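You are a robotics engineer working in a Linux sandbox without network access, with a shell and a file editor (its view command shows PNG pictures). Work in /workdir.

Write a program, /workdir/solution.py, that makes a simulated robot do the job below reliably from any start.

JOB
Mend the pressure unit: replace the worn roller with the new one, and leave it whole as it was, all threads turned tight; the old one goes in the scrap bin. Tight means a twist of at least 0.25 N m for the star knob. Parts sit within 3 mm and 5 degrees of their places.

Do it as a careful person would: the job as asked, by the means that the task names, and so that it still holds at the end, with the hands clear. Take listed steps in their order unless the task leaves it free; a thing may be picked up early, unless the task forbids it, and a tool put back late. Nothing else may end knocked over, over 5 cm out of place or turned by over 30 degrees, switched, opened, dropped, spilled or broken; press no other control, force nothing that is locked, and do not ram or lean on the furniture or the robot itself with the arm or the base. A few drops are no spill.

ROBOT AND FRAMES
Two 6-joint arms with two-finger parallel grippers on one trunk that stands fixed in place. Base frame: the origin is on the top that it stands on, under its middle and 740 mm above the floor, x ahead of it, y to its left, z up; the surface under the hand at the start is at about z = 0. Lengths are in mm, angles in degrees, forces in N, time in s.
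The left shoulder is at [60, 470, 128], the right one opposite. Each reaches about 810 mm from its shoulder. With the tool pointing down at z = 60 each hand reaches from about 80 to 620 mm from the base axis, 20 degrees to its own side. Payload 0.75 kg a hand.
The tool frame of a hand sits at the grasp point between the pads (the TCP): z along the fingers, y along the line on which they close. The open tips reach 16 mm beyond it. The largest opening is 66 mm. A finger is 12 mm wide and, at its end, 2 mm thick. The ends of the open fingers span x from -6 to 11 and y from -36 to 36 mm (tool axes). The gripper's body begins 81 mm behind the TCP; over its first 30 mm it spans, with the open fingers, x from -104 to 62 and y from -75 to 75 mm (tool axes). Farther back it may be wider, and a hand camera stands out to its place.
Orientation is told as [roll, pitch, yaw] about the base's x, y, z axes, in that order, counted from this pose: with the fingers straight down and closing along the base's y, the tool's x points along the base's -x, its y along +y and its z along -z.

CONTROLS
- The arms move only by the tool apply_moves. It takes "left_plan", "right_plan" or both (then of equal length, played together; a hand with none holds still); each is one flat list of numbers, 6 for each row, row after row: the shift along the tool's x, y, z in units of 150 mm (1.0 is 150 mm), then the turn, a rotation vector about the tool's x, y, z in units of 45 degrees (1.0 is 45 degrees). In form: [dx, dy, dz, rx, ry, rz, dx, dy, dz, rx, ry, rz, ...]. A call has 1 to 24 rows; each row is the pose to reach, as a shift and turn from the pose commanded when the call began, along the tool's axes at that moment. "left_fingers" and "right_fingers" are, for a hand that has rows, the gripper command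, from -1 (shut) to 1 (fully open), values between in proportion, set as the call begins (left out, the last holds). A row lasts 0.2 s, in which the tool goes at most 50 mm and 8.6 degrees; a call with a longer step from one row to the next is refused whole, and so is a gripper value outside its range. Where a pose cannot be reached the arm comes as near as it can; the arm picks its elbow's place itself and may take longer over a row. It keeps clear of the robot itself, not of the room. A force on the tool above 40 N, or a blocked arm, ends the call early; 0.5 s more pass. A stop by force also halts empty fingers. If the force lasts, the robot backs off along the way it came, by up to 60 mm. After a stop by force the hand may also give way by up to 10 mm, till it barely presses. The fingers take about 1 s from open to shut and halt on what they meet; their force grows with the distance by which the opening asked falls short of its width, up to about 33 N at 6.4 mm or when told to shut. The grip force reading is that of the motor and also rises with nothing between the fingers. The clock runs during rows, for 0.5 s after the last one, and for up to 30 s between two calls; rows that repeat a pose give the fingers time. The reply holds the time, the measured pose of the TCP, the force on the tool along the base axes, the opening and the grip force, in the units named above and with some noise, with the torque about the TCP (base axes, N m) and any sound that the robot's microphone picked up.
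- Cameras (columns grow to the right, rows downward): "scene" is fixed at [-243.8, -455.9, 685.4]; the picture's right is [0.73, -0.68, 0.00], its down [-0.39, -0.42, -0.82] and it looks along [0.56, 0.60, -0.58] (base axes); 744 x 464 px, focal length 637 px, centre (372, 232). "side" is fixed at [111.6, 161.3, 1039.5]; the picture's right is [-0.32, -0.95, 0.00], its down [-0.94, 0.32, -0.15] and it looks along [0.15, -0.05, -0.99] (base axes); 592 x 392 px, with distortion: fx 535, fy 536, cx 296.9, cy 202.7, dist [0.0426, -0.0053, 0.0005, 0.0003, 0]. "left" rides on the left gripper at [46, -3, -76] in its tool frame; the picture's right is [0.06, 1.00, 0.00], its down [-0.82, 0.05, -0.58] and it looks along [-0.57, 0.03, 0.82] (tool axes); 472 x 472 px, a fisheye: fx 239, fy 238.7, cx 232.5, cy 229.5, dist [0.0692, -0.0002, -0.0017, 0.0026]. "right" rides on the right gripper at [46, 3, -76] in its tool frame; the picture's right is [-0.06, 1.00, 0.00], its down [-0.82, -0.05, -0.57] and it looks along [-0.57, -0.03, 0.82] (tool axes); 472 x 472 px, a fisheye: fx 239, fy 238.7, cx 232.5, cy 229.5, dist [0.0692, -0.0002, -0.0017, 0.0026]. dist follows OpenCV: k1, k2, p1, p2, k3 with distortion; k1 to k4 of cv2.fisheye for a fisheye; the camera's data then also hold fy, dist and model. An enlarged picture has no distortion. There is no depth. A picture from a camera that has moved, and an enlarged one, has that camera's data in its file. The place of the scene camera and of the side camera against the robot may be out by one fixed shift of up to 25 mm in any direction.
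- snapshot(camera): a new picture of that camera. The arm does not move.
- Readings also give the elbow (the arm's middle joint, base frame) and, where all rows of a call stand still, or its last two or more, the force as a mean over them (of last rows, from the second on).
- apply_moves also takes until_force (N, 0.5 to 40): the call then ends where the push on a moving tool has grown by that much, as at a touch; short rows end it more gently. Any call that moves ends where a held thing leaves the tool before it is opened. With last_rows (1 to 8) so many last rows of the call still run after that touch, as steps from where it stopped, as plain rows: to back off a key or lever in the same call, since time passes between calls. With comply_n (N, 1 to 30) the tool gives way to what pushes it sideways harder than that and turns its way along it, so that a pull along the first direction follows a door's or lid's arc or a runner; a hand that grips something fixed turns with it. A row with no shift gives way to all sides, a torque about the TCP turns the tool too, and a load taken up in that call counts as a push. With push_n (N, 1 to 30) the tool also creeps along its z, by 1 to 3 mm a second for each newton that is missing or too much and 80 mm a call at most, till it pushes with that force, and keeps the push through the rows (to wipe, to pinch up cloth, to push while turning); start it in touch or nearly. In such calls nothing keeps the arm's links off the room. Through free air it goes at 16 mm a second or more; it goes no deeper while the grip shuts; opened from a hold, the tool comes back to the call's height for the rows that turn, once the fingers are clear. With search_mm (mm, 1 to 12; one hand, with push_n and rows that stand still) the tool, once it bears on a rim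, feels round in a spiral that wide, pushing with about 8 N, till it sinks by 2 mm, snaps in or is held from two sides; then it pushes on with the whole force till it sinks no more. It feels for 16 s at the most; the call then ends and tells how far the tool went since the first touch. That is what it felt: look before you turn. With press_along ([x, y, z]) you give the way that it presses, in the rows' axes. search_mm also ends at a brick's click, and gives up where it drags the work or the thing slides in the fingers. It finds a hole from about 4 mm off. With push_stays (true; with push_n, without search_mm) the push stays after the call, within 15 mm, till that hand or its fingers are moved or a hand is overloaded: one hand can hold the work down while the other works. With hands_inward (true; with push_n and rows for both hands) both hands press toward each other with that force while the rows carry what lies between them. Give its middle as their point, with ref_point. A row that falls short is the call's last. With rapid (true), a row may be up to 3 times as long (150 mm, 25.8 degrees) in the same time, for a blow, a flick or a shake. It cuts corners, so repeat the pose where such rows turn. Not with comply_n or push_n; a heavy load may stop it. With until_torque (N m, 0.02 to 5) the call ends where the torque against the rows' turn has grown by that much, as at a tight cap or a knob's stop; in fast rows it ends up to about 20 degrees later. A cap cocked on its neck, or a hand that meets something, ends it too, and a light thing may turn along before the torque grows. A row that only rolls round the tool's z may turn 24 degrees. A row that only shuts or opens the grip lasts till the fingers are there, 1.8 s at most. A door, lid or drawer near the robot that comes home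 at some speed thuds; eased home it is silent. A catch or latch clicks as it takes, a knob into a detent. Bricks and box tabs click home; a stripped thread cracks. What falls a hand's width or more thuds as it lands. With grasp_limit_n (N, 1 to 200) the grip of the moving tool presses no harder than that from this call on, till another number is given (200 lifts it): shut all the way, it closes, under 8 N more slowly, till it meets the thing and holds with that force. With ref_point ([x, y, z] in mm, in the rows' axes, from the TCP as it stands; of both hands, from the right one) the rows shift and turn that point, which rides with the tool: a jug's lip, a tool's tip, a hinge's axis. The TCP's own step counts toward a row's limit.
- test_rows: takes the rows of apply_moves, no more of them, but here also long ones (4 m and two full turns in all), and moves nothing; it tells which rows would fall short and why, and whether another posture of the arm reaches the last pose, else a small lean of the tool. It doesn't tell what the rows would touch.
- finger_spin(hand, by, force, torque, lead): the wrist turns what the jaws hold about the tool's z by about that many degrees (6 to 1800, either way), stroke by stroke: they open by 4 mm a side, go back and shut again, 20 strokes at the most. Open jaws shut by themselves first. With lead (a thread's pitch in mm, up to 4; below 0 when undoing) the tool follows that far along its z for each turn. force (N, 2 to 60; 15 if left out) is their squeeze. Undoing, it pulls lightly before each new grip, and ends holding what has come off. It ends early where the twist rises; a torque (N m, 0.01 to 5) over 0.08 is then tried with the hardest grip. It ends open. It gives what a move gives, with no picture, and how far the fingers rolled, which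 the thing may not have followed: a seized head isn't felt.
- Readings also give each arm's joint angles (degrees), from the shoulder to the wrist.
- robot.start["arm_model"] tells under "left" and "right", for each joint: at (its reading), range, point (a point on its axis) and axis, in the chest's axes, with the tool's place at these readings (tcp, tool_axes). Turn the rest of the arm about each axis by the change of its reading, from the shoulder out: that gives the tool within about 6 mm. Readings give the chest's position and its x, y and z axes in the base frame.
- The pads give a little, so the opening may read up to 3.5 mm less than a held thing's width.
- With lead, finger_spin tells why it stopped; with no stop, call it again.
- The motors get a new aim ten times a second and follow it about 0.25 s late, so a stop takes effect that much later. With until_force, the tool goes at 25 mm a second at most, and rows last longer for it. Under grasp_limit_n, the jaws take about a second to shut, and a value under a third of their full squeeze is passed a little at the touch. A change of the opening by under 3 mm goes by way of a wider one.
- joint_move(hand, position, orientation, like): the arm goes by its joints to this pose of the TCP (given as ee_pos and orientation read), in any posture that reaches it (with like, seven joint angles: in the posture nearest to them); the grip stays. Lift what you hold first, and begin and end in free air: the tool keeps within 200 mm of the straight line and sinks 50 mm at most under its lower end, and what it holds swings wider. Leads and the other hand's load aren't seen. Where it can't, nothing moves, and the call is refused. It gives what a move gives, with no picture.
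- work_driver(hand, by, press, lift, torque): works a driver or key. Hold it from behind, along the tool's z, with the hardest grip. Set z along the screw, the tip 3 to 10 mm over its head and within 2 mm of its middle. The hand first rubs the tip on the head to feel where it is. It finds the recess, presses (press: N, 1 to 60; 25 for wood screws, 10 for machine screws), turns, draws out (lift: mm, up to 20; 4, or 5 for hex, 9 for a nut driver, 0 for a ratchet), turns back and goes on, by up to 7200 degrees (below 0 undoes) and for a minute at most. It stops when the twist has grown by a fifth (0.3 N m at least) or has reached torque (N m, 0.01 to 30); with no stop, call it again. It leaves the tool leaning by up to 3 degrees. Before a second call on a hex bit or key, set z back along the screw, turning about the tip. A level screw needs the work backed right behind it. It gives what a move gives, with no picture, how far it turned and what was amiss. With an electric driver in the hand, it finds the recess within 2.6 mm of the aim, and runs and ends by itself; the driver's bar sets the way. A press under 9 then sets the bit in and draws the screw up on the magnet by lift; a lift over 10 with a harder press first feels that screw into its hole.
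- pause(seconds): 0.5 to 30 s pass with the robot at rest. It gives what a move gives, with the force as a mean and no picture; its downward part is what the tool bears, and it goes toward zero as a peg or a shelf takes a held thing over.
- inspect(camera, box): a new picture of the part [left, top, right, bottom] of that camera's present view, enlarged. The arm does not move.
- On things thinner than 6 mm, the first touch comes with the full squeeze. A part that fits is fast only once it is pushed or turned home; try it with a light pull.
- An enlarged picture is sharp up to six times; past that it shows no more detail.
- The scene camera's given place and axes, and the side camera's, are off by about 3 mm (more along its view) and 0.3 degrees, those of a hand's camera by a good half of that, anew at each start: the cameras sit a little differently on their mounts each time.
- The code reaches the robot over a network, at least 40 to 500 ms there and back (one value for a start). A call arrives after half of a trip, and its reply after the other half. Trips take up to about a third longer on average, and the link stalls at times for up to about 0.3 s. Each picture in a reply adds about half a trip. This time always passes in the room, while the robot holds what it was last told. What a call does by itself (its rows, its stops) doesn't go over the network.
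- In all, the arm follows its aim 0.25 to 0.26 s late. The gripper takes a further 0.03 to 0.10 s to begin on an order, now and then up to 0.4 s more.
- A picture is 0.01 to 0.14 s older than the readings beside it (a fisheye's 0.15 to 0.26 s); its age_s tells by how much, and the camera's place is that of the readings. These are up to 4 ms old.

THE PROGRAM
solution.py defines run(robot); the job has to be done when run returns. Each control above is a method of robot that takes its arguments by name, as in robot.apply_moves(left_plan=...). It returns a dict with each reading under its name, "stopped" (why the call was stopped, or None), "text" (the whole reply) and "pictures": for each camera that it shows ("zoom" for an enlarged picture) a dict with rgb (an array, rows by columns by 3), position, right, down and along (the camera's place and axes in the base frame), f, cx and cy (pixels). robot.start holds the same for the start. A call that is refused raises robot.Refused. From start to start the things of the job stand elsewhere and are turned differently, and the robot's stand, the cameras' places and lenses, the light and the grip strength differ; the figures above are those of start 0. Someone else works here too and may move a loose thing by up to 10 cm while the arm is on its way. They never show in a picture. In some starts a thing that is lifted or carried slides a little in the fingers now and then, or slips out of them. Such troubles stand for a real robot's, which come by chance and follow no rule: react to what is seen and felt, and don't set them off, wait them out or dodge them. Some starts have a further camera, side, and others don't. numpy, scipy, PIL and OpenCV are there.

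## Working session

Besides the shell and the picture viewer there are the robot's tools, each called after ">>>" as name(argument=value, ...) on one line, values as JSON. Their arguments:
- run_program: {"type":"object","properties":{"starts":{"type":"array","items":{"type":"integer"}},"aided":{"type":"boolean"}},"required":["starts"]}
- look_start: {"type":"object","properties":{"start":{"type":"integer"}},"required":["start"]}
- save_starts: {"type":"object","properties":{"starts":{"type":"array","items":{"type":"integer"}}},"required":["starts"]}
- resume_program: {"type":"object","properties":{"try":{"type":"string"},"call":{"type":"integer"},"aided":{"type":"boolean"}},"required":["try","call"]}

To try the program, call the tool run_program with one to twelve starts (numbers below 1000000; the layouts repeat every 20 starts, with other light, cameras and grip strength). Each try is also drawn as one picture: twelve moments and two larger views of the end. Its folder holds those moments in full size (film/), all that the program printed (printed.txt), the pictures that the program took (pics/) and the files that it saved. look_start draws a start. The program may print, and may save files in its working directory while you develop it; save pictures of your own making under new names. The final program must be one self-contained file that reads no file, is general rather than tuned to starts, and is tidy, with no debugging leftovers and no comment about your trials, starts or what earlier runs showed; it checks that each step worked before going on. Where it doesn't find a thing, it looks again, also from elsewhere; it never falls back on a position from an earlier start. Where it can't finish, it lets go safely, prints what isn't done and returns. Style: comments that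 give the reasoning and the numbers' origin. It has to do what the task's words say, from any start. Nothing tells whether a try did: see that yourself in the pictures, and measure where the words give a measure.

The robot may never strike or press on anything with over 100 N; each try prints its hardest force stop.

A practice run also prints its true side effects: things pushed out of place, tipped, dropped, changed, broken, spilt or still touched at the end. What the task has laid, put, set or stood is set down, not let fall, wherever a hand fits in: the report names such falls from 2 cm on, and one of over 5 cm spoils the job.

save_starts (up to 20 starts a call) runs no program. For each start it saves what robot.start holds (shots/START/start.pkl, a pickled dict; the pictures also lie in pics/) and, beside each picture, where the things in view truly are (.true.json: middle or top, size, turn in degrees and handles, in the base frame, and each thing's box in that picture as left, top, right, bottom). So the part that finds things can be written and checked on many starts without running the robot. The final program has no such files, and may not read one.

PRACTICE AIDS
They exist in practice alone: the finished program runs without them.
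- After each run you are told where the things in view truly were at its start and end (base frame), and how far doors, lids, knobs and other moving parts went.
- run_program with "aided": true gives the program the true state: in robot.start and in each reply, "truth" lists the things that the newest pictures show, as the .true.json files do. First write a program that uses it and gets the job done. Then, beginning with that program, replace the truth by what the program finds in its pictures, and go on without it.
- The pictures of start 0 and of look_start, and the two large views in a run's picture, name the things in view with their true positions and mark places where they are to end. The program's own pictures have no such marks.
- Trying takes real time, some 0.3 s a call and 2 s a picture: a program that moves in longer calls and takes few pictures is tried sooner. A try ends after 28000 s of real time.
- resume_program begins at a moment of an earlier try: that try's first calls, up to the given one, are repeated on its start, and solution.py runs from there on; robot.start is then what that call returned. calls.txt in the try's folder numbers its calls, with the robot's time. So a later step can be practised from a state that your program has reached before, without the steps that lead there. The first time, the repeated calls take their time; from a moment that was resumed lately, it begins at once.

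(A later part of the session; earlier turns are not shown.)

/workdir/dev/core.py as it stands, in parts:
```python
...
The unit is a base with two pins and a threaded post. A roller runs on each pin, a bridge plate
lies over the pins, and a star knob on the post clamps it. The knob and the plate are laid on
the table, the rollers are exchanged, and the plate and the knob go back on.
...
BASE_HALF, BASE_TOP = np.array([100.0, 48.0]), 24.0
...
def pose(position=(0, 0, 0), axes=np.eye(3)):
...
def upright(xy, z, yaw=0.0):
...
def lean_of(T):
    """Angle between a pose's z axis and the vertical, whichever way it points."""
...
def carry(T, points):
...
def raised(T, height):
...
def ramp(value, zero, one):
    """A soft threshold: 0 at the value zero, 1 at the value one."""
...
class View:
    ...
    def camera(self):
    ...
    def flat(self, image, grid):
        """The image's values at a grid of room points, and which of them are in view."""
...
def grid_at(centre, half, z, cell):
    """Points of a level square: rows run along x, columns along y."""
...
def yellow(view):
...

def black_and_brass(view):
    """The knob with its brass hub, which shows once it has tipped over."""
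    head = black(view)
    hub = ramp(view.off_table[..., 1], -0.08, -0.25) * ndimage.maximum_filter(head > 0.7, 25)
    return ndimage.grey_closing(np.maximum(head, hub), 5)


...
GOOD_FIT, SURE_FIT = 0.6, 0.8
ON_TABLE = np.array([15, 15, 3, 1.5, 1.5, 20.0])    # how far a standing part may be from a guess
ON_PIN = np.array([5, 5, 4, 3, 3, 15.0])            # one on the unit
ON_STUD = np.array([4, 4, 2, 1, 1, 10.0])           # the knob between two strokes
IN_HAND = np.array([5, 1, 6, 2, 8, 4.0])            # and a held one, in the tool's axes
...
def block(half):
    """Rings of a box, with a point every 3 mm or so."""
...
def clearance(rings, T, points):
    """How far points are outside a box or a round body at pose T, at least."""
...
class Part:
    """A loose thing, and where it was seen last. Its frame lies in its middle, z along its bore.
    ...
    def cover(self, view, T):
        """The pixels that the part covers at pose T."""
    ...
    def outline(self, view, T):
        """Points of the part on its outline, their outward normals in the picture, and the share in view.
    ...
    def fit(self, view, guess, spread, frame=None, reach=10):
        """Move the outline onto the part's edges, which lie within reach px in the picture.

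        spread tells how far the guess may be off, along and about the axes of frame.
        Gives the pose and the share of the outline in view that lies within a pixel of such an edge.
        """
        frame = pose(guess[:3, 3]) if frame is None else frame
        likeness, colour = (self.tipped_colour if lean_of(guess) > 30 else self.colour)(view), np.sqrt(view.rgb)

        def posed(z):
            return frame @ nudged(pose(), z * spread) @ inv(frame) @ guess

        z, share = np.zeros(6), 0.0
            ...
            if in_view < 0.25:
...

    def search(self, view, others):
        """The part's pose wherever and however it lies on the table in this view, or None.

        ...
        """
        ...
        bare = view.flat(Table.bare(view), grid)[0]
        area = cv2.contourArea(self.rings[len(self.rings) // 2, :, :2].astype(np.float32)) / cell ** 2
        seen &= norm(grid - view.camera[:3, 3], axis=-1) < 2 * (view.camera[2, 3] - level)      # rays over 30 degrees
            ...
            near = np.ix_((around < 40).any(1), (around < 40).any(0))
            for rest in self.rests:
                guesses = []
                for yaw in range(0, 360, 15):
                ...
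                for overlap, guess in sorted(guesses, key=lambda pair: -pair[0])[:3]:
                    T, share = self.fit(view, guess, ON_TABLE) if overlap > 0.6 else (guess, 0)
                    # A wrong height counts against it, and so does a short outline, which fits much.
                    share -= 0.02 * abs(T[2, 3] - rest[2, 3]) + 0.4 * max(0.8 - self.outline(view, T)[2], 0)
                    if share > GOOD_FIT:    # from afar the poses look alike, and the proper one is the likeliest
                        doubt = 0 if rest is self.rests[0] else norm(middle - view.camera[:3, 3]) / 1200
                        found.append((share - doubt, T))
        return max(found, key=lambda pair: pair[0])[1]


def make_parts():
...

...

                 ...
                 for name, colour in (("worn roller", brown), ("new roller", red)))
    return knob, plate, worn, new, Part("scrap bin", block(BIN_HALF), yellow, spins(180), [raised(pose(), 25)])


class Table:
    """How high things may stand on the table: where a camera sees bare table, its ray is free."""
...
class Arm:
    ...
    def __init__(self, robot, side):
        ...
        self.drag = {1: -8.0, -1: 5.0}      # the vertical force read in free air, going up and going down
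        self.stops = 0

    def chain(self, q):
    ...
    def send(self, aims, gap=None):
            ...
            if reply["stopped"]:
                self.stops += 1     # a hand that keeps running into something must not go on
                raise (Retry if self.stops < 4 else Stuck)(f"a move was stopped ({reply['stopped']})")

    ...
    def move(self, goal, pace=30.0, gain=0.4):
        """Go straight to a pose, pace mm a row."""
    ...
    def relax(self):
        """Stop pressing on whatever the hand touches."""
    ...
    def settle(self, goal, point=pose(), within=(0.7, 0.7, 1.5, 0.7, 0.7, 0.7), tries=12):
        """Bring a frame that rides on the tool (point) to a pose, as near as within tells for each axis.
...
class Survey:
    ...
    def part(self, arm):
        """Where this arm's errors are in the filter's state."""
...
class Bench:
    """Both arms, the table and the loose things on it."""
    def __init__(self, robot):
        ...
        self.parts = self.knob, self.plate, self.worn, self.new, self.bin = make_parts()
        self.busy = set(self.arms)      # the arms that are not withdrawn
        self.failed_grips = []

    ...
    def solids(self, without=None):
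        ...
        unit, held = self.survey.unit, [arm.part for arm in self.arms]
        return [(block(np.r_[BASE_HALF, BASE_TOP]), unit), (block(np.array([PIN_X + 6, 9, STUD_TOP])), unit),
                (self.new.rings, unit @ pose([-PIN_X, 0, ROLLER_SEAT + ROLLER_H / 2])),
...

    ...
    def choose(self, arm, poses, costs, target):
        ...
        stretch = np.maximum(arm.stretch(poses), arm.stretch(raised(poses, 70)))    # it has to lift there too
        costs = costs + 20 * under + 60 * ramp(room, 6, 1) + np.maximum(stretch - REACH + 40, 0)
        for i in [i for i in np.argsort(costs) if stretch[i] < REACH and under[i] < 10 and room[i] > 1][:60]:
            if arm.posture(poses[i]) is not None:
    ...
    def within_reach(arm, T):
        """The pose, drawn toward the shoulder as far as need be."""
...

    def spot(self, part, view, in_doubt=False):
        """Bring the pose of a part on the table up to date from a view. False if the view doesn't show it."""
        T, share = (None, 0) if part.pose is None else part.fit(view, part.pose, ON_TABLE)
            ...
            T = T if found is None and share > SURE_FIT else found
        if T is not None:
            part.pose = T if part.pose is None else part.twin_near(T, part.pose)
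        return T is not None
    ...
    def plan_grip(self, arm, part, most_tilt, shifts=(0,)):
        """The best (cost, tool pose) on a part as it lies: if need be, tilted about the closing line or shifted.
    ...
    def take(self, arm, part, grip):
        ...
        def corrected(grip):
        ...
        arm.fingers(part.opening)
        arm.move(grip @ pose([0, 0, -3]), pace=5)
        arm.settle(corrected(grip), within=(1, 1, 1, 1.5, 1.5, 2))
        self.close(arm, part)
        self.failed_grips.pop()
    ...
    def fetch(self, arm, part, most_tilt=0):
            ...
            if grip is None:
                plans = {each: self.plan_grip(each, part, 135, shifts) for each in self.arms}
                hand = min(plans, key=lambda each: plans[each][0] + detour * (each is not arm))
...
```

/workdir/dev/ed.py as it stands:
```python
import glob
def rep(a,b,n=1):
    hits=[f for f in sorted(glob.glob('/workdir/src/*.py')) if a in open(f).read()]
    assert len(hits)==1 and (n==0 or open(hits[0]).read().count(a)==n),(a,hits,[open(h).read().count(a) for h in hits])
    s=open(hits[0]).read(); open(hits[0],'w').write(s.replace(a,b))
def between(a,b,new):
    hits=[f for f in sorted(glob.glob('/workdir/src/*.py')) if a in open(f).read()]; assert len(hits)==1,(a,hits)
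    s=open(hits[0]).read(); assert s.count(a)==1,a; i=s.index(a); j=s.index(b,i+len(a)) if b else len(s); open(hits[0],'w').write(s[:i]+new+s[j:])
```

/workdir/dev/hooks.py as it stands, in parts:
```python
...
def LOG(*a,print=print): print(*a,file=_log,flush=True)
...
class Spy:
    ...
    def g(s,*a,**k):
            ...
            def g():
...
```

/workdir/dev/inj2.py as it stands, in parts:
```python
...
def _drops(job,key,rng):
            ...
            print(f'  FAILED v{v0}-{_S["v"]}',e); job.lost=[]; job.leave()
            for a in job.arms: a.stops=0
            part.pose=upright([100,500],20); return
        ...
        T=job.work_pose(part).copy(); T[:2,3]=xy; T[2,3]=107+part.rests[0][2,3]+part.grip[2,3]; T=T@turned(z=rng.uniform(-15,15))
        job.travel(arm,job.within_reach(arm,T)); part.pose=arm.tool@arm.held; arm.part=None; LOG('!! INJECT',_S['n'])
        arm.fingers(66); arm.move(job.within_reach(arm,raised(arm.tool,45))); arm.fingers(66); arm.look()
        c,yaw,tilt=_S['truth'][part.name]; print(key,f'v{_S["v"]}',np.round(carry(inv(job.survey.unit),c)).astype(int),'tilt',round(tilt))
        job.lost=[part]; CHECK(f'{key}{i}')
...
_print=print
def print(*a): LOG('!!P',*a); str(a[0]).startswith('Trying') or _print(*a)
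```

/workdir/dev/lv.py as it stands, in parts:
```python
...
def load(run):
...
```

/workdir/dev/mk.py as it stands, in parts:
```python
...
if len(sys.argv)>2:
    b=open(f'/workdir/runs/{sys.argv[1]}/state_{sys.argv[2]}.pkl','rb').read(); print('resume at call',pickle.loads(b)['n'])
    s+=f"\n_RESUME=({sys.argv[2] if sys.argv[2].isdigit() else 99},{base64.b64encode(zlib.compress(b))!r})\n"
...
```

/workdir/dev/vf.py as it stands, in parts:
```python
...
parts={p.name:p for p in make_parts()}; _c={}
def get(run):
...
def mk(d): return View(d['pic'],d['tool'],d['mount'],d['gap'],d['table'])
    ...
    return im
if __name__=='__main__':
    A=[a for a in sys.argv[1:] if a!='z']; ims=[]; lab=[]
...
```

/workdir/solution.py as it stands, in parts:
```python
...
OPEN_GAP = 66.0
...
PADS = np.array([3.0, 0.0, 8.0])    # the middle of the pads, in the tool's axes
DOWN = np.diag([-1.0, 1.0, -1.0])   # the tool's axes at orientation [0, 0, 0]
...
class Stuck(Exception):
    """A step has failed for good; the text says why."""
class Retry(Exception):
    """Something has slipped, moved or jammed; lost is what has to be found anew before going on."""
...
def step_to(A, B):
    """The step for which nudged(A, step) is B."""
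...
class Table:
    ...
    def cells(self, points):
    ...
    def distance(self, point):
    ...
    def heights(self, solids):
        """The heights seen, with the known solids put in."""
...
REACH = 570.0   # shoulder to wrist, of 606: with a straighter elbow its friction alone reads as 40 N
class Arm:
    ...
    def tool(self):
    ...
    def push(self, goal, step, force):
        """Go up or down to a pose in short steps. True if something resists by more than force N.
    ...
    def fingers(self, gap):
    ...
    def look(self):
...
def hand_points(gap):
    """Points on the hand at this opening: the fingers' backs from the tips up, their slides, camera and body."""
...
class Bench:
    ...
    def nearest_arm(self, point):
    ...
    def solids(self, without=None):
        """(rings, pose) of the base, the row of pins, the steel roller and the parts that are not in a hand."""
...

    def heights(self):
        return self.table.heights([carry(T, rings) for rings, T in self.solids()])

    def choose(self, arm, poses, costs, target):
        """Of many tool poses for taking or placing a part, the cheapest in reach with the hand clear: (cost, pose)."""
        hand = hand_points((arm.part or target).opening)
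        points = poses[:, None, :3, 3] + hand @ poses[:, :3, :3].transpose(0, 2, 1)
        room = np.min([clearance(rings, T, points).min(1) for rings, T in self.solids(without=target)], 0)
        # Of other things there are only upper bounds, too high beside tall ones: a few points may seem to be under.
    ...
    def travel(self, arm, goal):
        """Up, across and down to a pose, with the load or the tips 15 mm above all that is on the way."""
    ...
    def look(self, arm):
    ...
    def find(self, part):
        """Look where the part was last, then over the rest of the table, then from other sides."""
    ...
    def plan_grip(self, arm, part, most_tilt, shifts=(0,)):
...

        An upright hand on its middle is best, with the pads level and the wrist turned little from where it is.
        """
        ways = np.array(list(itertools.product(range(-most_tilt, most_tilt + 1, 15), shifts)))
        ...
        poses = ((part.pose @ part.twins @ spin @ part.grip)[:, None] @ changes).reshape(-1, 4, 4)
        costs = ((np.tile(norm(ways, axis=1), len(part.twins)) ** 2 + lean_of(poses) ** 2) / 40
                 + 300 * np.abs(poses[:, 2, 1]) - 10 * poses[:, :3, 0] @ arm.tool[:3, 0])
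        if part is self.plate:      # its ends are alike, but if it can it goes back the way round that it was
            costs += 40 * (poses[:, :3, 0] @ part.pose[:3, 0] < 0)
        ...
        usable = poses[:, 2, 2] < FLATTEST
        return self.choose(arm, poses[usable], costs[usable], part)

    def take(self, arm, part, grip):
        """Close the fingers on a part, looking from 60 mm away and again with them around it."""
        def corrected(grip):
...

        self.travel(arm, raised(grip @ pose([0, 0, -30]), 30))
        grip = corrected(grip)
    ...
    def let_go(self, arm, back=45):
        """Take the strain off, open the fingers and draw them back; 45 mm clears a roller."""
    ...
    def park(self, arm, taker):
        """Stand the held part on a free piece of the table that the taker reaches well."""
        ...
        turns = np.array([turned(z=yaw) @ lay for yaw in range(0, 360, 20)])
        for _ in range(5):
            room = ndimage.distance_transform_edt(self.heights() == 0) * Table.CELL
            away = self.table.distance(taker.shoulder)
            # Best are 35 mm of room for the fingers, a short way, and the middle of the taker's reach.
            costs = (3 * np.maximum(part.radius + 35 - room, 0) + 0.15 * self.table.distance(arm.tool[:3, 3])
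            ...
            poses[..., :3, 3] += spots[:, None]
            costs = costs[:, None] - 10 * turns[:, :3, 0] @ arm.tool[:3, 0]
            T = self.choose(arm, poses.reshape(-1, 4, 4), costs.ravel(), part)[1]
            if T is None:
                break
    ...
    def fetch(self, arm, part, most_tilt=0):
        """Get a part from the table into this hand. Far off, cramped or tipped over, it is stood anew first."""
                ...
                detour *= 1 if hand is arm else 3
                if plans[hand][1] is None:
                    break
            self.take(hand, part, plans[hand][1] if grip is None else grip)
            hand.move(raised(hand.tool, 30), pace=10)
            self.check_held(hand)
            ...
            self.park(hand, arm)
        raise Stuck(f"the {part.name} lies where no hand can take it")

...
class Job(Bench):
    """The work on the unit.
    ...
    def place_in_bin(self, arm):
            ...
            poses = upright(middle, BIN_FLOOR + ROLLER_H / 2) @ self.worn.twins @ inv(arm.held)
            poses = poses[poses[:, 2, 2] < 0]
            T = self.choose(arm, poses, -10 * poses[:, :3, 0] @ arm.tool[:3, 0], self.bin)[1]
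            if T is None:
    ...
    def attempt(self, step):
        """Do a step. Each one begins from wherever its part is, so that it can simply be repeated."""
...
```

View /workdir/view/a.png

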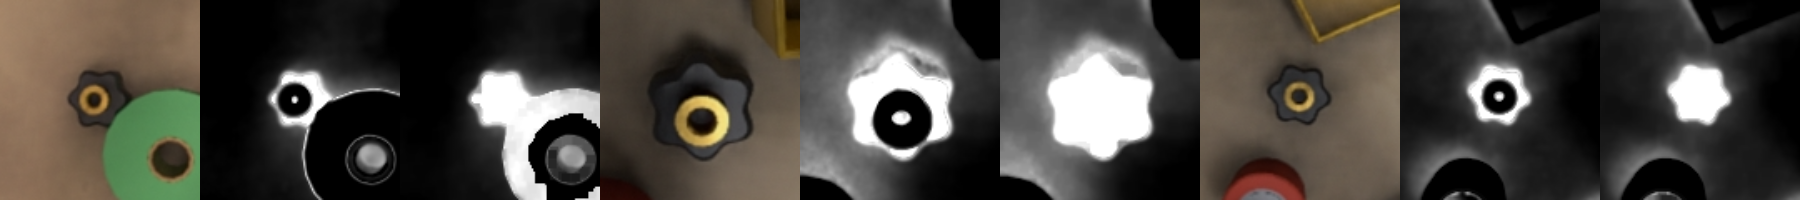

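```bash
cd /workdir/dev; cat > /tmp/p1.py <<'EOF'
from ed import *
rep('''    hub = ramp(view.off_table[..., 1], -0.08, -0.25) * ndimage.maximum_filter(head > 0.7, 25)
    return ndimage.grey_closing(np.maximum(head, hub), 5)
''','''    brass = ramp(view.off_table[..., 1], -0.08, -0.25) * ramp(view.tint[..., 0], -0.1, 0.05)
    return ndimage.grey_closing(np.maximum(head, brass * ndimage.maximum_filter(head > 0.7, 25)), 5)
''')
rep('''(self.tipped_colour if lean_of(guess) > 30 else self.colour)''','''(self.tipped_colour if guess[2, 2] < 0.85 else self.colour)''')
between('''    def search(self, view, others):
''','''        area = cv2.contourArea(''','''    def shows_underside(self, view, T):
        """Whether the knob's brass hub, a fifth of its outline's area, shows where its black top should be."""
        return self.tipped_colour is not self.colour and yellow(view)[self.cover(view, T) > 0].mean() > 0.05

    def search(self, view, others, ground, floor):
        """The part's pose wherever and however it lies in this view, or None.

        others marks the pixels of other parts, ground those of bare surfaces, and floor is the height of
        the surface. Patches of its colour and size are compared with its outline in each pose of rest. The
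        drawings on the leaflet fail this: cast onto the table, they have another size and shape.
        """
        rests = [raised(rest, floor) for rest in self.rests]
        cell, level = 2.0, rests[0][2, 3]
        grid = grid_at(view.camera[:2, 3], 330, level, cell)
        likeness, seen = view.flat(self.tipped_colour(view) * (others == 0), grid)
        bare = view.flat(ground, grid)[0]
''')
rep('''            for rest in self.rests:
                guesses = []''','''            for rest in rests:
                guesses = []''')
rep('''                    if share > GOOD_FIT:    # from afar the poses look alike, and the proper one is the likeliest
                        doubt = 0 if rest is self.rests[0] else norm(middle - view.camera[:3, 3]) / 1200
                        found.append((share - doubt, T))
''','''                    if share > GOOD_FIT and rest is not rests[0]:   # from afar the poses look alike, so doubt these
                        found.append((share - norm(middle - view.camera[:3, 3]) / 1200, T))
                    elif share > GOOD_FIT and not self.shows_underside(view, T):
                        found.append((share, T))
''')
between('''    def spot(self, part, view, in_doubt=False):
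''','''        if T is not None:
            part.pose = T if''','''    def search(self, part, view):
        """The pose of a part that lies on the table in this view, or has fallen onto the unit's base; or None."""
        others = sum(each.cover(view, each.pose) for each in self.parts
                     if each not in (part, self.bin) and each.pose is not None)
        ground = np.maximum(Table.bare(view), self.base.cover(view, self.survey.unit))
        for floor in (0, BASE_TOP):
            T = part.search(view, others, ground, floor)
            if T is not None and (clearance(self.base.rings, self.survey.unit, T[:3, 3] * [1, 1, 0]) < 0) == (floor > 0):
                return T
        return None

    def spot(self, part, view, in_doubt=False):
        """Bring the pose of a loose part up to date from a view. False if the view doesn't show it."""
        T, share = (None, 0) if part.pose is None else part.fit(view, part.pose, ON_TABLE)
        if share < GOOD_FIT or in_doubt or part.shows_underside(view, T) and T[2, 2] > 0.9:
            found = self.search(part, view)
            T = T if found is None and share > SURE_FIT else found
''')
rep('''        self.busy = set(self.arms)      # the arms''','''        self.base = Part("base", block(np.r_[BASE_HALF, BASE_TOP]), None, [], [])
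        self.busy = set(self.arms)      # the arms''')
rep('''[(block(np.r_[BASE_HALF, BASE_TOP]), unit), ''','''[(self.base.rings, unit), ''')
rep('''                self.stops += 1     # a hand that keeps running into something must not go on
                raise (Retry if self.stops < 4 else Stuck)''','''                self.knocks += "left the tool" not in reply["stopped"]      # it must not keep running into things
                raise (Retry if self.knocks < 4 else Stuck)''')
rep('''        self.stops = 0
''','''        self.knocks = 0
''')
rep('''        arm.move(grip @ pose([0, 0, -3]), pace=5)
        arm.settle(corrected(grip), within=(1, 1, 1, 1.5, 1.5, 2))
''','''        free = np.array(arm.force)
        arm.move(grip @ pose([0, 0, -3]), pace=5)
        grip = corrected(grip)
        if norm(arm.force - free) < 15:
            arm.settle(grip, within=(1, 1, 1, 1.5, 1.5, 2))
        else:       # a finger has met something beside the part; it may be deep enough all the same
            arm.relax()
''')
rep('''60 * ramp(room, 6, 1)''','''60 * ramp(room, 8, 3)''')
rep('''room[i] > 1]''','''room[i] > 3]''')
rep('''self.plan_grip(each, part, 135, shifts)''','''self.plan_grip(each, part, 180, shifts)''')
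EOF
python3 - < /tmp/p1.py; sed -i 's/a.stops=0/a.knocks=0/' inj2.py; cd ..; python3 dev/mk.py
cat > dev/ts.py <<'EOF'
"""ts.py runglob stride [names]: search replay"""
from vf import *
import glob, collections, types
from multiprocessing import Pool
def bench(d):
    b=Bench.__new__(Bench); b.parts=list(parts.values()); b.bin=parts['scrap bin']; b.base=Part("base", block(np.r_[BASE_HALF, BASE_TOP]), None, [], []); b.survey=types.SimpleNamespace(unit=d['unit'])
    for n,p in parts.items(): p.pose=d['poses'][n]
    return b
def work(r):
    run=r.split('/')[-1]; V=load(run); out=[]
    for i,d in list(enumerate(V))[3::int(sys.argv[2])]:
        if d['gap']<60: continue
        v=mk(d); b=bench(d)
        for n,(c,yaw,tilt) in d['truth'].items():
            if n not in parts or len(sys.argv)>3 and n.split()[0] not in sys.argv[3:]: continue
            p=parts[n]; T=upright(c,c[2],yaw); u=carry(inv(d['unit']),c)
            if T[2,3]>60 or norm(u[:2]-[45,0])<5: continue
            vis=p.outline(v,T)[2] if norm(T[:2,3]-v.camera[:2,3])<300 else 0
            if vis<.5 and i%3: continue
            F=b.search(p,v); dist=norm(T[:3,3]-v.camera[:3,3]); steep=(v.camera[2,3]-T[2,3])/dist
            if F is None: k='miss' if vis>.9 and steep>.6 else None
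            elif norm(F[:3,3]-T[:3,3])>22: k='FALSE'
            elif abs(np.degrees(np.arccos(F[2,2]))-tilt if n=='star knob' else lean_of(F)-min(tilt,180-tilt))>20: k='POSE'
            else: k='ok' if tilt<20 else 'ok tipped'
            if k: out.append((n,k,f'{run}:{i}'))
    return out
if __name__=='__main__':
    R=sum(Pool(2).map(work,sorted(glob.glob('/workdir/runs/'+sys.argv[1]))),[])
    G=collections.defaultdict(list)
    for n,k,w in R: G[n,k].append(w.replace('_start','/'))
    for k in sorted(G): print(k,len(G[k]),'' if k[1][:2]=='ok' else ' '.join(G[k][:10]))
EOF
cd dev; time python3 ts.py '032*' 1 star worn bridge
python3 - <<'EOF'
import glob,re,numpy as np
o=[]
for f in glob.glob('/workdir/runs/0[12][08]*/log.txt'):
    L=open(f).read().split('\n')
    for i,l in enumerate(L):
        if re.match(r'>+ take ',l):
            S=[x for x in L[i:i+40] if x.startswith('#')]; k=[j for j,x in enumerate(S) if ' view ' in x]
            if len(k)>1 and k[1]-k[0]==3:
                F=[np.array(re.search(r'F\[([^]]*)\]',S[j])[1].split(),float) for j in (k[0]+1,k[0]+2)]; o.append(np.linalg.norm(F[1]-F[0]))
print(len(o),np.sort(o)[-12:].round())
EOF
```

```text
smoke ok
('bridge plate', 'miss') 1 032/26:61
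('bridge plate', 'ok') 5 
('bridge plate', 'ok tipped') 25 
('star knob', 'FALSE') 1 032/23:97
('star knob', 'POSE') 10 032/23:31 032/26:45 032/26:47 032/26:49 032/26:51 032/26:53 032/26:55 032/26:57 032/26:84 032/26:89
('star knob', 'miss') 15 032/23:16 032/23:35 032/23:37 032/23:47 032/23:79 032/23:103 032/26:46 032/26:48 032/26:50 032/26:52
('star knob', 'ok') 1 
('star knob', 'ok tipped') 28 
('worn roller', 'miss') 4 032/26:69 032/26:70 032/26:71 032/26:74
('worn roller', 'ok') 2 
('worn roller', 'ok tipped') 23 
117 [17. 18. 18. 18. 18. 19. 19. 20. 22. 29. 30. 35.]
real	1m45.411s
user	2m32.891s
sys	0m0.911s
```

```bash
cd /workdir/dev; cat > ds.py <<'EOF'
"""ds.py name run:view ...: trace a search"""
from ts import *
_f=Part.fit
def fit(s,v,g,*a,**k):
    T,sh=_f(s,v,g,*a,**k); out.append((round(sh,2),int(np.degrees(np.arccos(g[2,2]))),int(g[2,3]),T[:3,3].round().astype(int).tolist(),round(float(yellow(v)[s.cover(v,T)>0].mean()),2))); return T,sh
Part.fit=fit
n=[k for k in parts if sys.argv[1] in k][0]
for a in sys.argv[2:]:
    run,i=a.replace('/','_start').split(':'); d=get(run)[int(i)]; out=[]; F=bench(d).search(parts[n],mk(d))
    print(a,d['truth'].get(n),'->',None if F is None else (F[:3,3],int(np.degrees(np.arccos(F[2,2])))))
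    best={}
    for o in sorted(out): best[o[1:3]]=o
    print('   ',*[str(o).replace('np.float64','').replace(' ','') for o in best.values()])
EOF
python3 ds.py knob 032/26:45 032/23:31 032/23:97 032/23:35; python3 ds.py worn 032/26:70 032/26:71
python3 - <<'EOF'
import glob,re,numpy as np
o=[]
for f in glob.glob('/workdir/runs/0[12][08]*/log.txt'):
    L=open(f).read().split('\n')
    for i,l in enumerate(L):
        if re.match(r'>+ take ',l):
            S=[x for x in L[i:i+40] if x.startswith('#')]; k=[j for j,x in enumerate(S) if ' view ' in x]
            if len(k)>1 and k[1]-k[0]==3:
                F=[np.array(re.search(r'F\[([^]]*)\]',S[j])[1].split(),float) for j in (k[0]+1,k[0]+2)]; o.append((F[1][2]-F[0][2],F[1][2]))
print(len(o),np.sort(o,0)[-8:].round().T)
EOF
cd ..; python3 dev/vf.py 032_start26:70,72 032_start23:97,35
```

```text
032/26:45 ([276.0, -105.0, 13.0], 140.0, 180) -> (array([ 278.2, -101.0,   10.2]), 0)
    ((0.55),90,18,[274,-105,18],0.05) ((0.63),50,15,[280,-99,15],0.04) ((1.0),0,12,[278,-101,10],0.04) ((1.0),180,12,[278,-101,12],0.04)
032/23:31 ([121.0, 84.0, 13.0], 78.0, 180) -> (array([124.9,  76.9,  14.9]), 50)
    ((0.43),0,12,[132,82,12],0.1) ((0.63),50,15,[125,77,15],0.14) ((0.51),90,18,[127,82,19],0.13) ((0.53),180,12,[126,86,12],0.1)
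032/23:97 ([121.0, 84.0, 13.0], 78.0, 180) -> (array([161.4, 426.2,  18.2]), 89)
    ((0.16),50,14,[339,165,15],0.0) ((0.29),180,12,[154,439,13],0.0) ((0.52),50,15,[161,431,15],0.0) ((0.66),90,18,[161,426,18],0.0) ((0.5),0,12,[156,429,13],0.0)
032/23:35 ([121.0, 84.0, 13.0], 78.0, 180) -> None
    ((0.39),0,12,[128,93,12],0.11) ((0.43),50,15,[125,98,15],0.15) ((0.41),50,39,[138,106,39],0.13) ((0.45),90,18,[129,96,18],0.13) ((0.47),90,42,[144,102,42],0.14) ((0.58),180,12,[123,90,12],0.12)
032/26:70 ([305.0, 30.0, 55.0], 0.0, 83) -> None
    ((0.3),0,22,[311,17,23],0.01) ((0.34),0,46,[309,26,46],0.01) ((0.49),90,28,[309,22,28],0.01) ((0.63),90,52,[306,31,50],0.01)
032/26:71 ([305.0, 30.0, 55.0], 0.0, 83) -> None
    ((0.31),0,46,[307,27,46],0.0) ((0.32),0,22,[303,15,23],0.0) ((0.54),90,28,[302,21,28],0.0) ((0.57),90,52,[303,33,51],0.0)
117 [[2. 2. 2. 3. 3. 3. 4. 4.]
 [5. 5. 5. 5. 6. 6. 6. 6.]]
```

View /workdir/view/a.png

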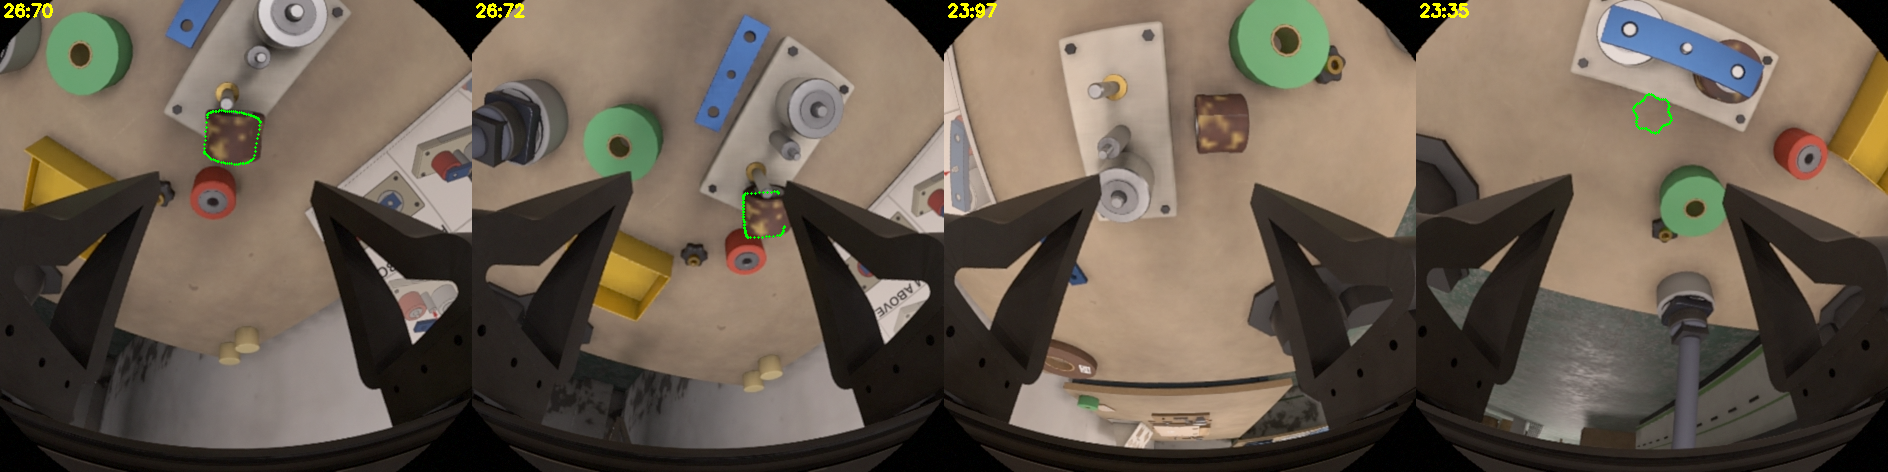

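```bash
cd /workdir/dev; cat > /tmp/p1.py <<'EOF'
from ed import *
rep('''    brass = ramp(view.off_table[..., 1], -0.08, -0.25) * ramp(view.tint[..., 0], -0.1, 0.05)
''','')
rep('''np.maximum(head, brass * ndimage''','''np.maximum(head, brass(view) * ndimage''')
rep('''def black_and_brass(view):
''','''def brass(view):
    return ramp(view.off_table[..., 1], -0.08, -0.25) * ramp(view.tint[..., 0], -0.1, 0.05)


def black_and_brass(view):
''')
rep('''yellow(view)[self.cover(view, T) > 0].mean() > 0.05''','''brass(view)[self.cover(view, T) > 0].mean() > 0.1''')
rep('''        free = np.array(arm.force)
''','''        free = arm.force[2]
''')
rep('''        if norm(arm.force - free) < 15:
''','''        if arm.force[2] - free < 9:
''')
rep('''self.fit(view, guess, ON_TABLE) if overlap''','''self.fit(view, guess, ON_BASE if floor else ON_TABLE) if overlap''')
rep('''ON_PIN = np.array([5, 5, 4, 3, 3, 15.0])            # one on the unit
''','''ON_BASE = np.array([15, 15, 4, 6, 6, 20.0])         # one that has fallen among the unit's bolt heads
ON_PIN = np.array([5, 5, 4, 3, 3, 15.0])            # one on its pin
''')
EOF
python3 - < /tmp/p1.py; cd ..; python3 dev/mk.py; cd dev; sed -i 's/float(yellow(v)/float(brass(v)/' ds.py; python3 ds.py knob 032/26:45 032/23:18;  python3 ds.py worn 032/26:70 032/26:71 032/26:69
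cat > /tmp/d.py <<'EOF'
import sys,glob; sys.path.insert(0,'/workdir/dev')
from vf import *
k=parts['star knob']; o=[]
for r in sorted(glob.glob('/workdir/runs/0[12][08]_*')):
    run=r.split('/')[-1]
    try: V=load(run)
    except Exception: continue
    for i,d in enumerate(V):
        for f in d.get('fits',[]):
            if f['name']==k.name and f['share']>.6 and f['T'][2,3]<20 and f['T'][2,2]>.9:
                v=mk(d); o.append((round(float(brass(v)[k.cover(v,f['T'])>0].mean()),3),run,i))
print(len(o),sorted(o)[-6:])
EOF
python3 /tmp/d.py
```

```text
smoke ok
032/26:45 ([276.0, -105.0, 13.0], 140.0, 180) -> (array([ 278.4, -100.7,   12.1]), 179)
    ((0.55),90,18,[274,-105,18],0.27) ((0.63),50,15,[280,-99,15],0.22) ((1.0),0,12,[278,-101,10],0.22) ((1.0),180,12,[278,-101,12],0.23)
032/23:18 ([121.0, 84.0, 13.0], 78.0, 180) -> (array([124.1,  88.0,  11.5]), 179)
    ((0.46),90,18,[128,93,18],0.29) ((0.6),50,15,[123,90,14],0.25) ((0.56),50,14,[126,87,15],0.26) ((0.73),0,12,[126,89,11],0.25) ((0.82),180,12,[124,88,11],0.26)
032/26:70 ([305.0, 30.0, 55.0], 0.0, 83) -> (array([306.3,  31.3,  51.1]), 84)
    ((0.3),0,22,[311,17,23],0.16) ((0.41),0,46,[308,26,46],0.14) ((0.49),90,28,[309,22,28],0.16) ((0.77),90,52,[306,31,51],0.14)
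032/26:71 ([305.0, 30.0, 55.0], 0.0, 83) -> (array([302.9,  33.0,  52.5]), 83)
    ((0.27),0,46,[308,28,47],0.09) ((0.32),0,22,[303,15,23],0.1) ((0.54),90,28,[302,21,28],0.08) ((0.79),90,52,[303,33,52],0.09)
032/26:69 ([305.0, 30.0, 55.0], 0.0, 83) -> (array([306.8,  33.1,  54.2]), 83)
    ((0.2),90,28,[309,43,30],0.2) ((0.23),0,22,[305,38,23],0.27) ((0.31),90,27,[303,34,28],0.27) ((0.35),0,46,[305,34,46],0.21) ((0.85),90,52,[307,33,54],0.21)
46 [(0.0, '020_start48', 60), (0.0, '020_start48', 61), (0.0, '020_start49', 61), (0.0, '020_start49', 62), (0.0, '020_start50', 47), (0.0, '020_start50', 48)]
```

```bash
cd /workdir/dev; cat > /tmp/p1.py <<'EOF'
from ed import *
rep('''    def choose(self, arm, poses, costs, target):
        """Of many tool poses for taking or placing a part, the cheapest in reach with the hand clear: (cost, pose)."""
        hand = hand_points((arm.part or target).opening)
        points = poses[:, None, :3, 3] + hand @ poses[:, :3, :3].transpose(0, 2, 1)
''','''    def choose(self, arm, poses, costs, gap, target):
        """Of many tool poses the cheapest (cost, pose) in reach, with the hand clear of all but the target.

        To the given costs are added those of little room, a stretched arm and a turn of the wrist.
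        """
        points = poses[:, None, :3, 3] + hand_points(gap) @ poses[:, :3, :3].transpose(0, 2, 1)
''')
rep('''        costs = costs + 20 * under + 60 * ramp(room, 8, 3) + np.maximum(stretch - REACH + 40, 0)
''','''        costs = (costs + 20 * under + 60 * ramp(room, 8, 3) + np.maximum(stretch - REACH + 40, 0)
                 - 10 * poses[:, :3, 0] @ arm.tool[:3, 0])
''')
rep('''        An upright hand on its middle is best, with the pads level and the wrist turned little from where it is.
''','''        An upright hand on its middle is best, with both pads at the same height.
''')
rep('''        costs = ((np.tile(norm(ways, axis=1), len(part.twins)) ** 2 + lean_of(poses) ** 2) / 40
                 + 300 * np.abs(poses[:, 2, 1]) - 10 * poses[:, :3, 0] @ arm.tool[:3, 0])
''','''        costs = (np.tile((ways ** 2).sum(1), len(part.twins)) + lean_of(poses) ** 2) / 40 + 300 * np.abs(poses[:, 2, 1])
''')
rep('''costs[usable], part)''','''costs[usable], part.opening, part)''')
rep('''            costs = costs[:, None] - 10 * turns[:, :3, 0] @ arm.tool[:3, 0]
            T = self.choose(arm, poses.reshape(-1, 4, 4), costs.ravel(), part)[1]
''','''            T = self.choose(arm, poses.reshape(-1, 4, 4), costs.repeat(len(turns)), part.opening, part)[1]
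''')
rep('''poses, -10 * poses[:, :3, 0] @ arm.tool[:3, 0], self.bin)[1]''','''poses[poses[:, 2, 2] < 0], 0, OPEN_GAP, self.bin)[1]''')
rep('''            poses = poses[poses[:, 2, 2] < 0]
''','')
rep('''    def heights(self):
        return self.table.heights([carry(T, rings) for rings, T in self.solids()])
''','''    def heights(self):
        return self.table.heights([carry(T, rings) for rings, T in self.solids()])

    def room(self):
        """How far the table is bare round each of its cells."""
        return ndimage.distance_transform_edt(self.heights() == 0) * Table.CELL
''')
rep('''            room = ndimage.distance_transform_edt(self.heights() == 0) * Table.CELL
            away = self.table.distance(taker.shoulder)
''','''            room, away = self.room(), self.table.distance(taker.shoulder)
''')
between('''    def take(self, arm, part, grip):
''','''        self.travel(arm, raised(grip @ pose([0, 0, -30]), 30))''','''    def follow(self, arm, part, T):
        """Look at a part that the hand is nearing, and shift the planned tool pose T along with it."""
        before = part.pose
        if not self.spot(part, self.look(arm)):
            raise Retry(f"the {part.name} is gone", part)
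        moved = norm(step_to(before, part.pose))
        if moved > 25:      # the grip has to be planned anew; seen at the picture's edge, it needs a better look
            raise Retry(f"the {part.name} has moved", part if moved > 50 else None)
        return part.pose @ inv(before) @ T

    def drag(self, part):
        """Draw a part that no finger gets beside 45 mm toward the open, pressing on its top with the shut tips."""
        arm, middle = self.nearest_arm(part.pose[:3, 3]), part.pose[:3, 3]
        top = carry(part.pose, part.rings)[..., 2].max()
        poses = np.array([upright(middle, top, yaw) @ pose([PADS[0], 0, 22], DOWN) for yaw in range(0, 360, 15)])
        T = self.choose(arm, poses, 0, 0, part)[1]
        if T is None:
            raise Stuck(f"the {part.name} lies where no hand can get at it")
        ways = 45 * poses[:, :3, 0]
        way = ways[self.room()[self.table.cells(middle + ways)].argmax()]
        self.travel(arm, raised(T, 45))
        T = self.follow(arm, part, T)
        arm.fingers(0)
        arm.move(T, pace=8)
        arm.push(raised(T, -16), 2, 6)
        arm.move(pose(way) @ raised(arm.tool, -2), pace=4, gain=0)
        self.let_go(arm)
        self.find(part)

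    def take(self, arm, part, grip):
        """Close the fingers on a part, looking from 60 mm away and again with them around it."""
''')
rep('''grip = corrected(grip)''','''grip = self.follow(arm, part, grip)''',2)
rep('''                if plans[hand][1] is None:
                    break
''','''                if plans[hand][1] is None:
                    self.drag(part)
                    continue
''')
rep('''        raise Stuck(f"the {part.name} lies where no hand can take it")''','''        raise Stuck(f"the {part.name} can't be taken the right way up")''')
rep('''        for _ in range(5):
            grip = self.plan_grip''','''        for _ in range(7):
            grip = self.plan_grip''')
EOF
python3 - < /tmp/p1.py; cat > inj3.py <<'EOF'
# resume after a drop: find the part, fetch it, park it
def _run(robot):
    job=Job(robot); part=getattr(job,_KEY); job.lost=[part]
    try: job.attempt(job.recover); job.attempt(lambda:(job.fetch(job.fitter,part),job.park(job.fitter,job.fitter))); print('recovered')
    except Stuck as e: print('FAILED',e)
EOF
cd ..; python3 dev/mk.py 032_start26 plate0 dev/inj3.py 2>&1 | head -1; echo "_KEY='plate'" >> solution.py
```

```text
resume at call 325
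```

>>> resume_program(try="032_start26", call=325, aided=true)

```text
start 26: the program ran to its end; ended at 563 s after 53 calls; force stops 0; side effects: none; picture: runs/033_start26/film.png
truly, at the start (base frame, mm): steel roller middle [280.0, 145.0, 51.0], turned -90.0 degrees; new roller middle [333.0, -56.0, 23.0], turned 66.0 degrees; bridge plate middle [280.0, 100.0, 79.0], turned -90.0 degrees; star knob middle [280.0, 100.0, 96.0], turned -90.0 degrees; worn roller middle [280.0, 55.0, 51.0], turned -90.0 degrees; scrap bin top [164.0, -189.0, 4.0], turned -96.0 degrees; pressure unit base middle [280.0, 100.0, 46.0], turned -90.0 degrees; scrap bin middle [164.0, -189.0, 25.0], turned -96.0 degrees; leaflet middle [584.0, 180.0, 133.0], turned -96.0 degrees; label roll middle [130.0, 20.0, 20.0], turned -90.0 degrees
truly, at the end (base frame, mm): steel roller middle [280.0, 145.0, 51.0], turned -90.0 degrees; new roller middle [333.0, -56.0, 23.0], turned 66.0 degrees; bridge plate middle [132.0, 173.0, 5.0], turned -98.0 degrees; star knob middle [276.0, -105.0, 13.0], turned 140.0 degrees; worn roller middle [280.0, 55.0, 51.0], turned -90.0 degrees; scrap bin top [164.0, -189.0, 4.0], turned -96.0 degrees; label roll middle [130.0, 20.0, 20.0], turned -90.0 degrees; pressure unit base middle [280.0, 100.0, 46.0], turned -90.0 degrees; scrap bin middle [164.0, -189.0, 25.0], turned -96.0 degrees; glue slug middle [630.0, -380.0, 25.0], turned -90.0 degrees; leaflet middle [584.0, 180.0, 133.0], turned -96.0 degrees
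recovered
calls 378 t 562.9 cpu 3
```

```bash
cd /workdir; python3 dev/lg.py 033_start26 3ct 333 348 | cut -c1-105; python3 dev/mk.py 032_start26 worn0 dev/inj3.py 2>&1 | head -1; echo "_KEY='worn'" >> solution.py
```

```text
===== 033_start26
> attempt <lambda> #333 t497.6
>> fetch left bridge plate #333 t497.6
>>> plan_grip left bridge plate 0 #333 t497.6
<<< plan_grip inf None
>>> plan_grip left bridge plate 180 range(-50, 51, 25) #333 t497.6
<<< plan_grip inf None
>>> plan_grip right bridge plate 180 range(-50, 51, 25) #333 t497.6
<<< plan_grip inf None
>>> drag bridge plate #333 t497.6
#334 500.1 l {plan: 7} -> [206.6 138.7 122.9] [0.0 0.1 -45] F[5.8 -9.6 1.6] Tz 0.03 gap 65.5
#335 501.6 l {plan: 5} -> [206.1 138.7 76.2] [0.0 0.0 -45.1] F[1.0 -2.7 4.8] Tz 0.03 gap 65.5
#337 503.5 l {plan: 2, fingers: -1.0} -> [205.9 139.3 74.5] [0.0 0.1 -45.1] F[0.7 -3.1 3.9] Tz 0.0 gap 0.
#338 505.9 l {plan: 9} -> [209.3 138.0 31.3] [-0.1 -0.1 -45.1] F[0.0 -2.0 5.1] Tz -0.05 gap 0.1
#339 507.1 l {plan: 3} -> [209.5 138.7 30.2] [-0.0 -0.4 -45.1] F[1.6 -3.2 1] Tz 0.04 gap 0.1
#340 508.2 l {plan: 3} -> [209.0 138.9 28.4] [-0.1 -0.6 -45.1] F[0.9 -2.1 5] Tz -0.02 gap 0.1
 TRUTH bridge plate [205, 135, 5] -87.0 180
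#341 509.4 l {plan: 3} -> [208.9 139.0 26.8] [-0.0 -0.4 -45.1] F[-3.1 5.3 5] Tz -0.01 gap 0.1
#342 510.5 l {plan: 3} -> [209.1 138.5 26.7] [-0.1 -0.5 -45.1] F[0.4 -2.2 17.3] Tz -0.04 gap 0.1
 TRUTH bridge plate [176, 132, 6] -86.0 178
#343 514.1 l {plan: 15} -> [166.6 137.2 26.8] [-0.1 -1.0 -45] F[5.4 -9.6 3.6] Tz -0.02 gap 0.1
 TRUTH bridge plate [177, 132, 5] -86.0 180
#344 514.9 l {plan: 1} -> [166.8 137.1 26.8] [-0.1 -1.1 -44.9] F[0.5 0.3 3.8] Tz -0.01 gap 0.1
#345 516.4 l {plan: 2, fingers: -0.51} -> [166.4 136.7 27] [-0.2 -1.1 -44.9] F[-1.5 1.6 0.2] Tz -0.01 gap
#346 518.4 l {plan: 7} -> [166.2 137.7 69.8] [-0.1 -1.1 -44.7] F[-0.6 2.6 -6.8] Tz 0.0 gap 16.4
#347 520.4 l {plan: 2, fingers: 1.0} -> [166.1 137.5 70] [-0.2 -1.2 -44.7] F[-0.6 1.5 -0.4] Tz -0.05 gap 
#348 521.9 l {plan: 5} -> [166.3 137.5 122.3] [-0.2 -1.2 -44.5] F[0.2 0.9 -6.7] Tz -0.01 gap 65.9
resume at call 391
```

```bash
cd /workdir; python3 - <<'EOF'
s=open('dev/inj2.py').read()
s=s.replace("        job.travel(arm,job.within_reach(arm,T)); part.pose","        with contextlib.suppress(Retry): job.travel(arm,job.within_reach(arm,T))\n        part.pose")
s=s.replace("print(key,f'v{_S[\"v\"]}',np.round(carry(inv(job.survey.unit),c)).astype(int),'tilt',round(tilt))","LOG('!!P',key+str(i),f'v{_S[\"v\"]}',np.round(carry(inv(job.survey.unit),c)).astype(int),'tilt',round(tilt))")
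s=s.replace("LOG('!! INJECT',_S['n'])","pass").replace("def print(*a): LOG('!!P',*a); str(a[0]).startswith('Trying') or _print(*a)","def print(*a): str(a[0]).startswith('Trying') or (LOG('!!P',*a),_print(*a))")
open('dev/inj2.py','w').write(s)
EOF
python3 dev/mk.py dev/inj2.py; cp -r src bak/src_2100
```

```text
smoke ok
```

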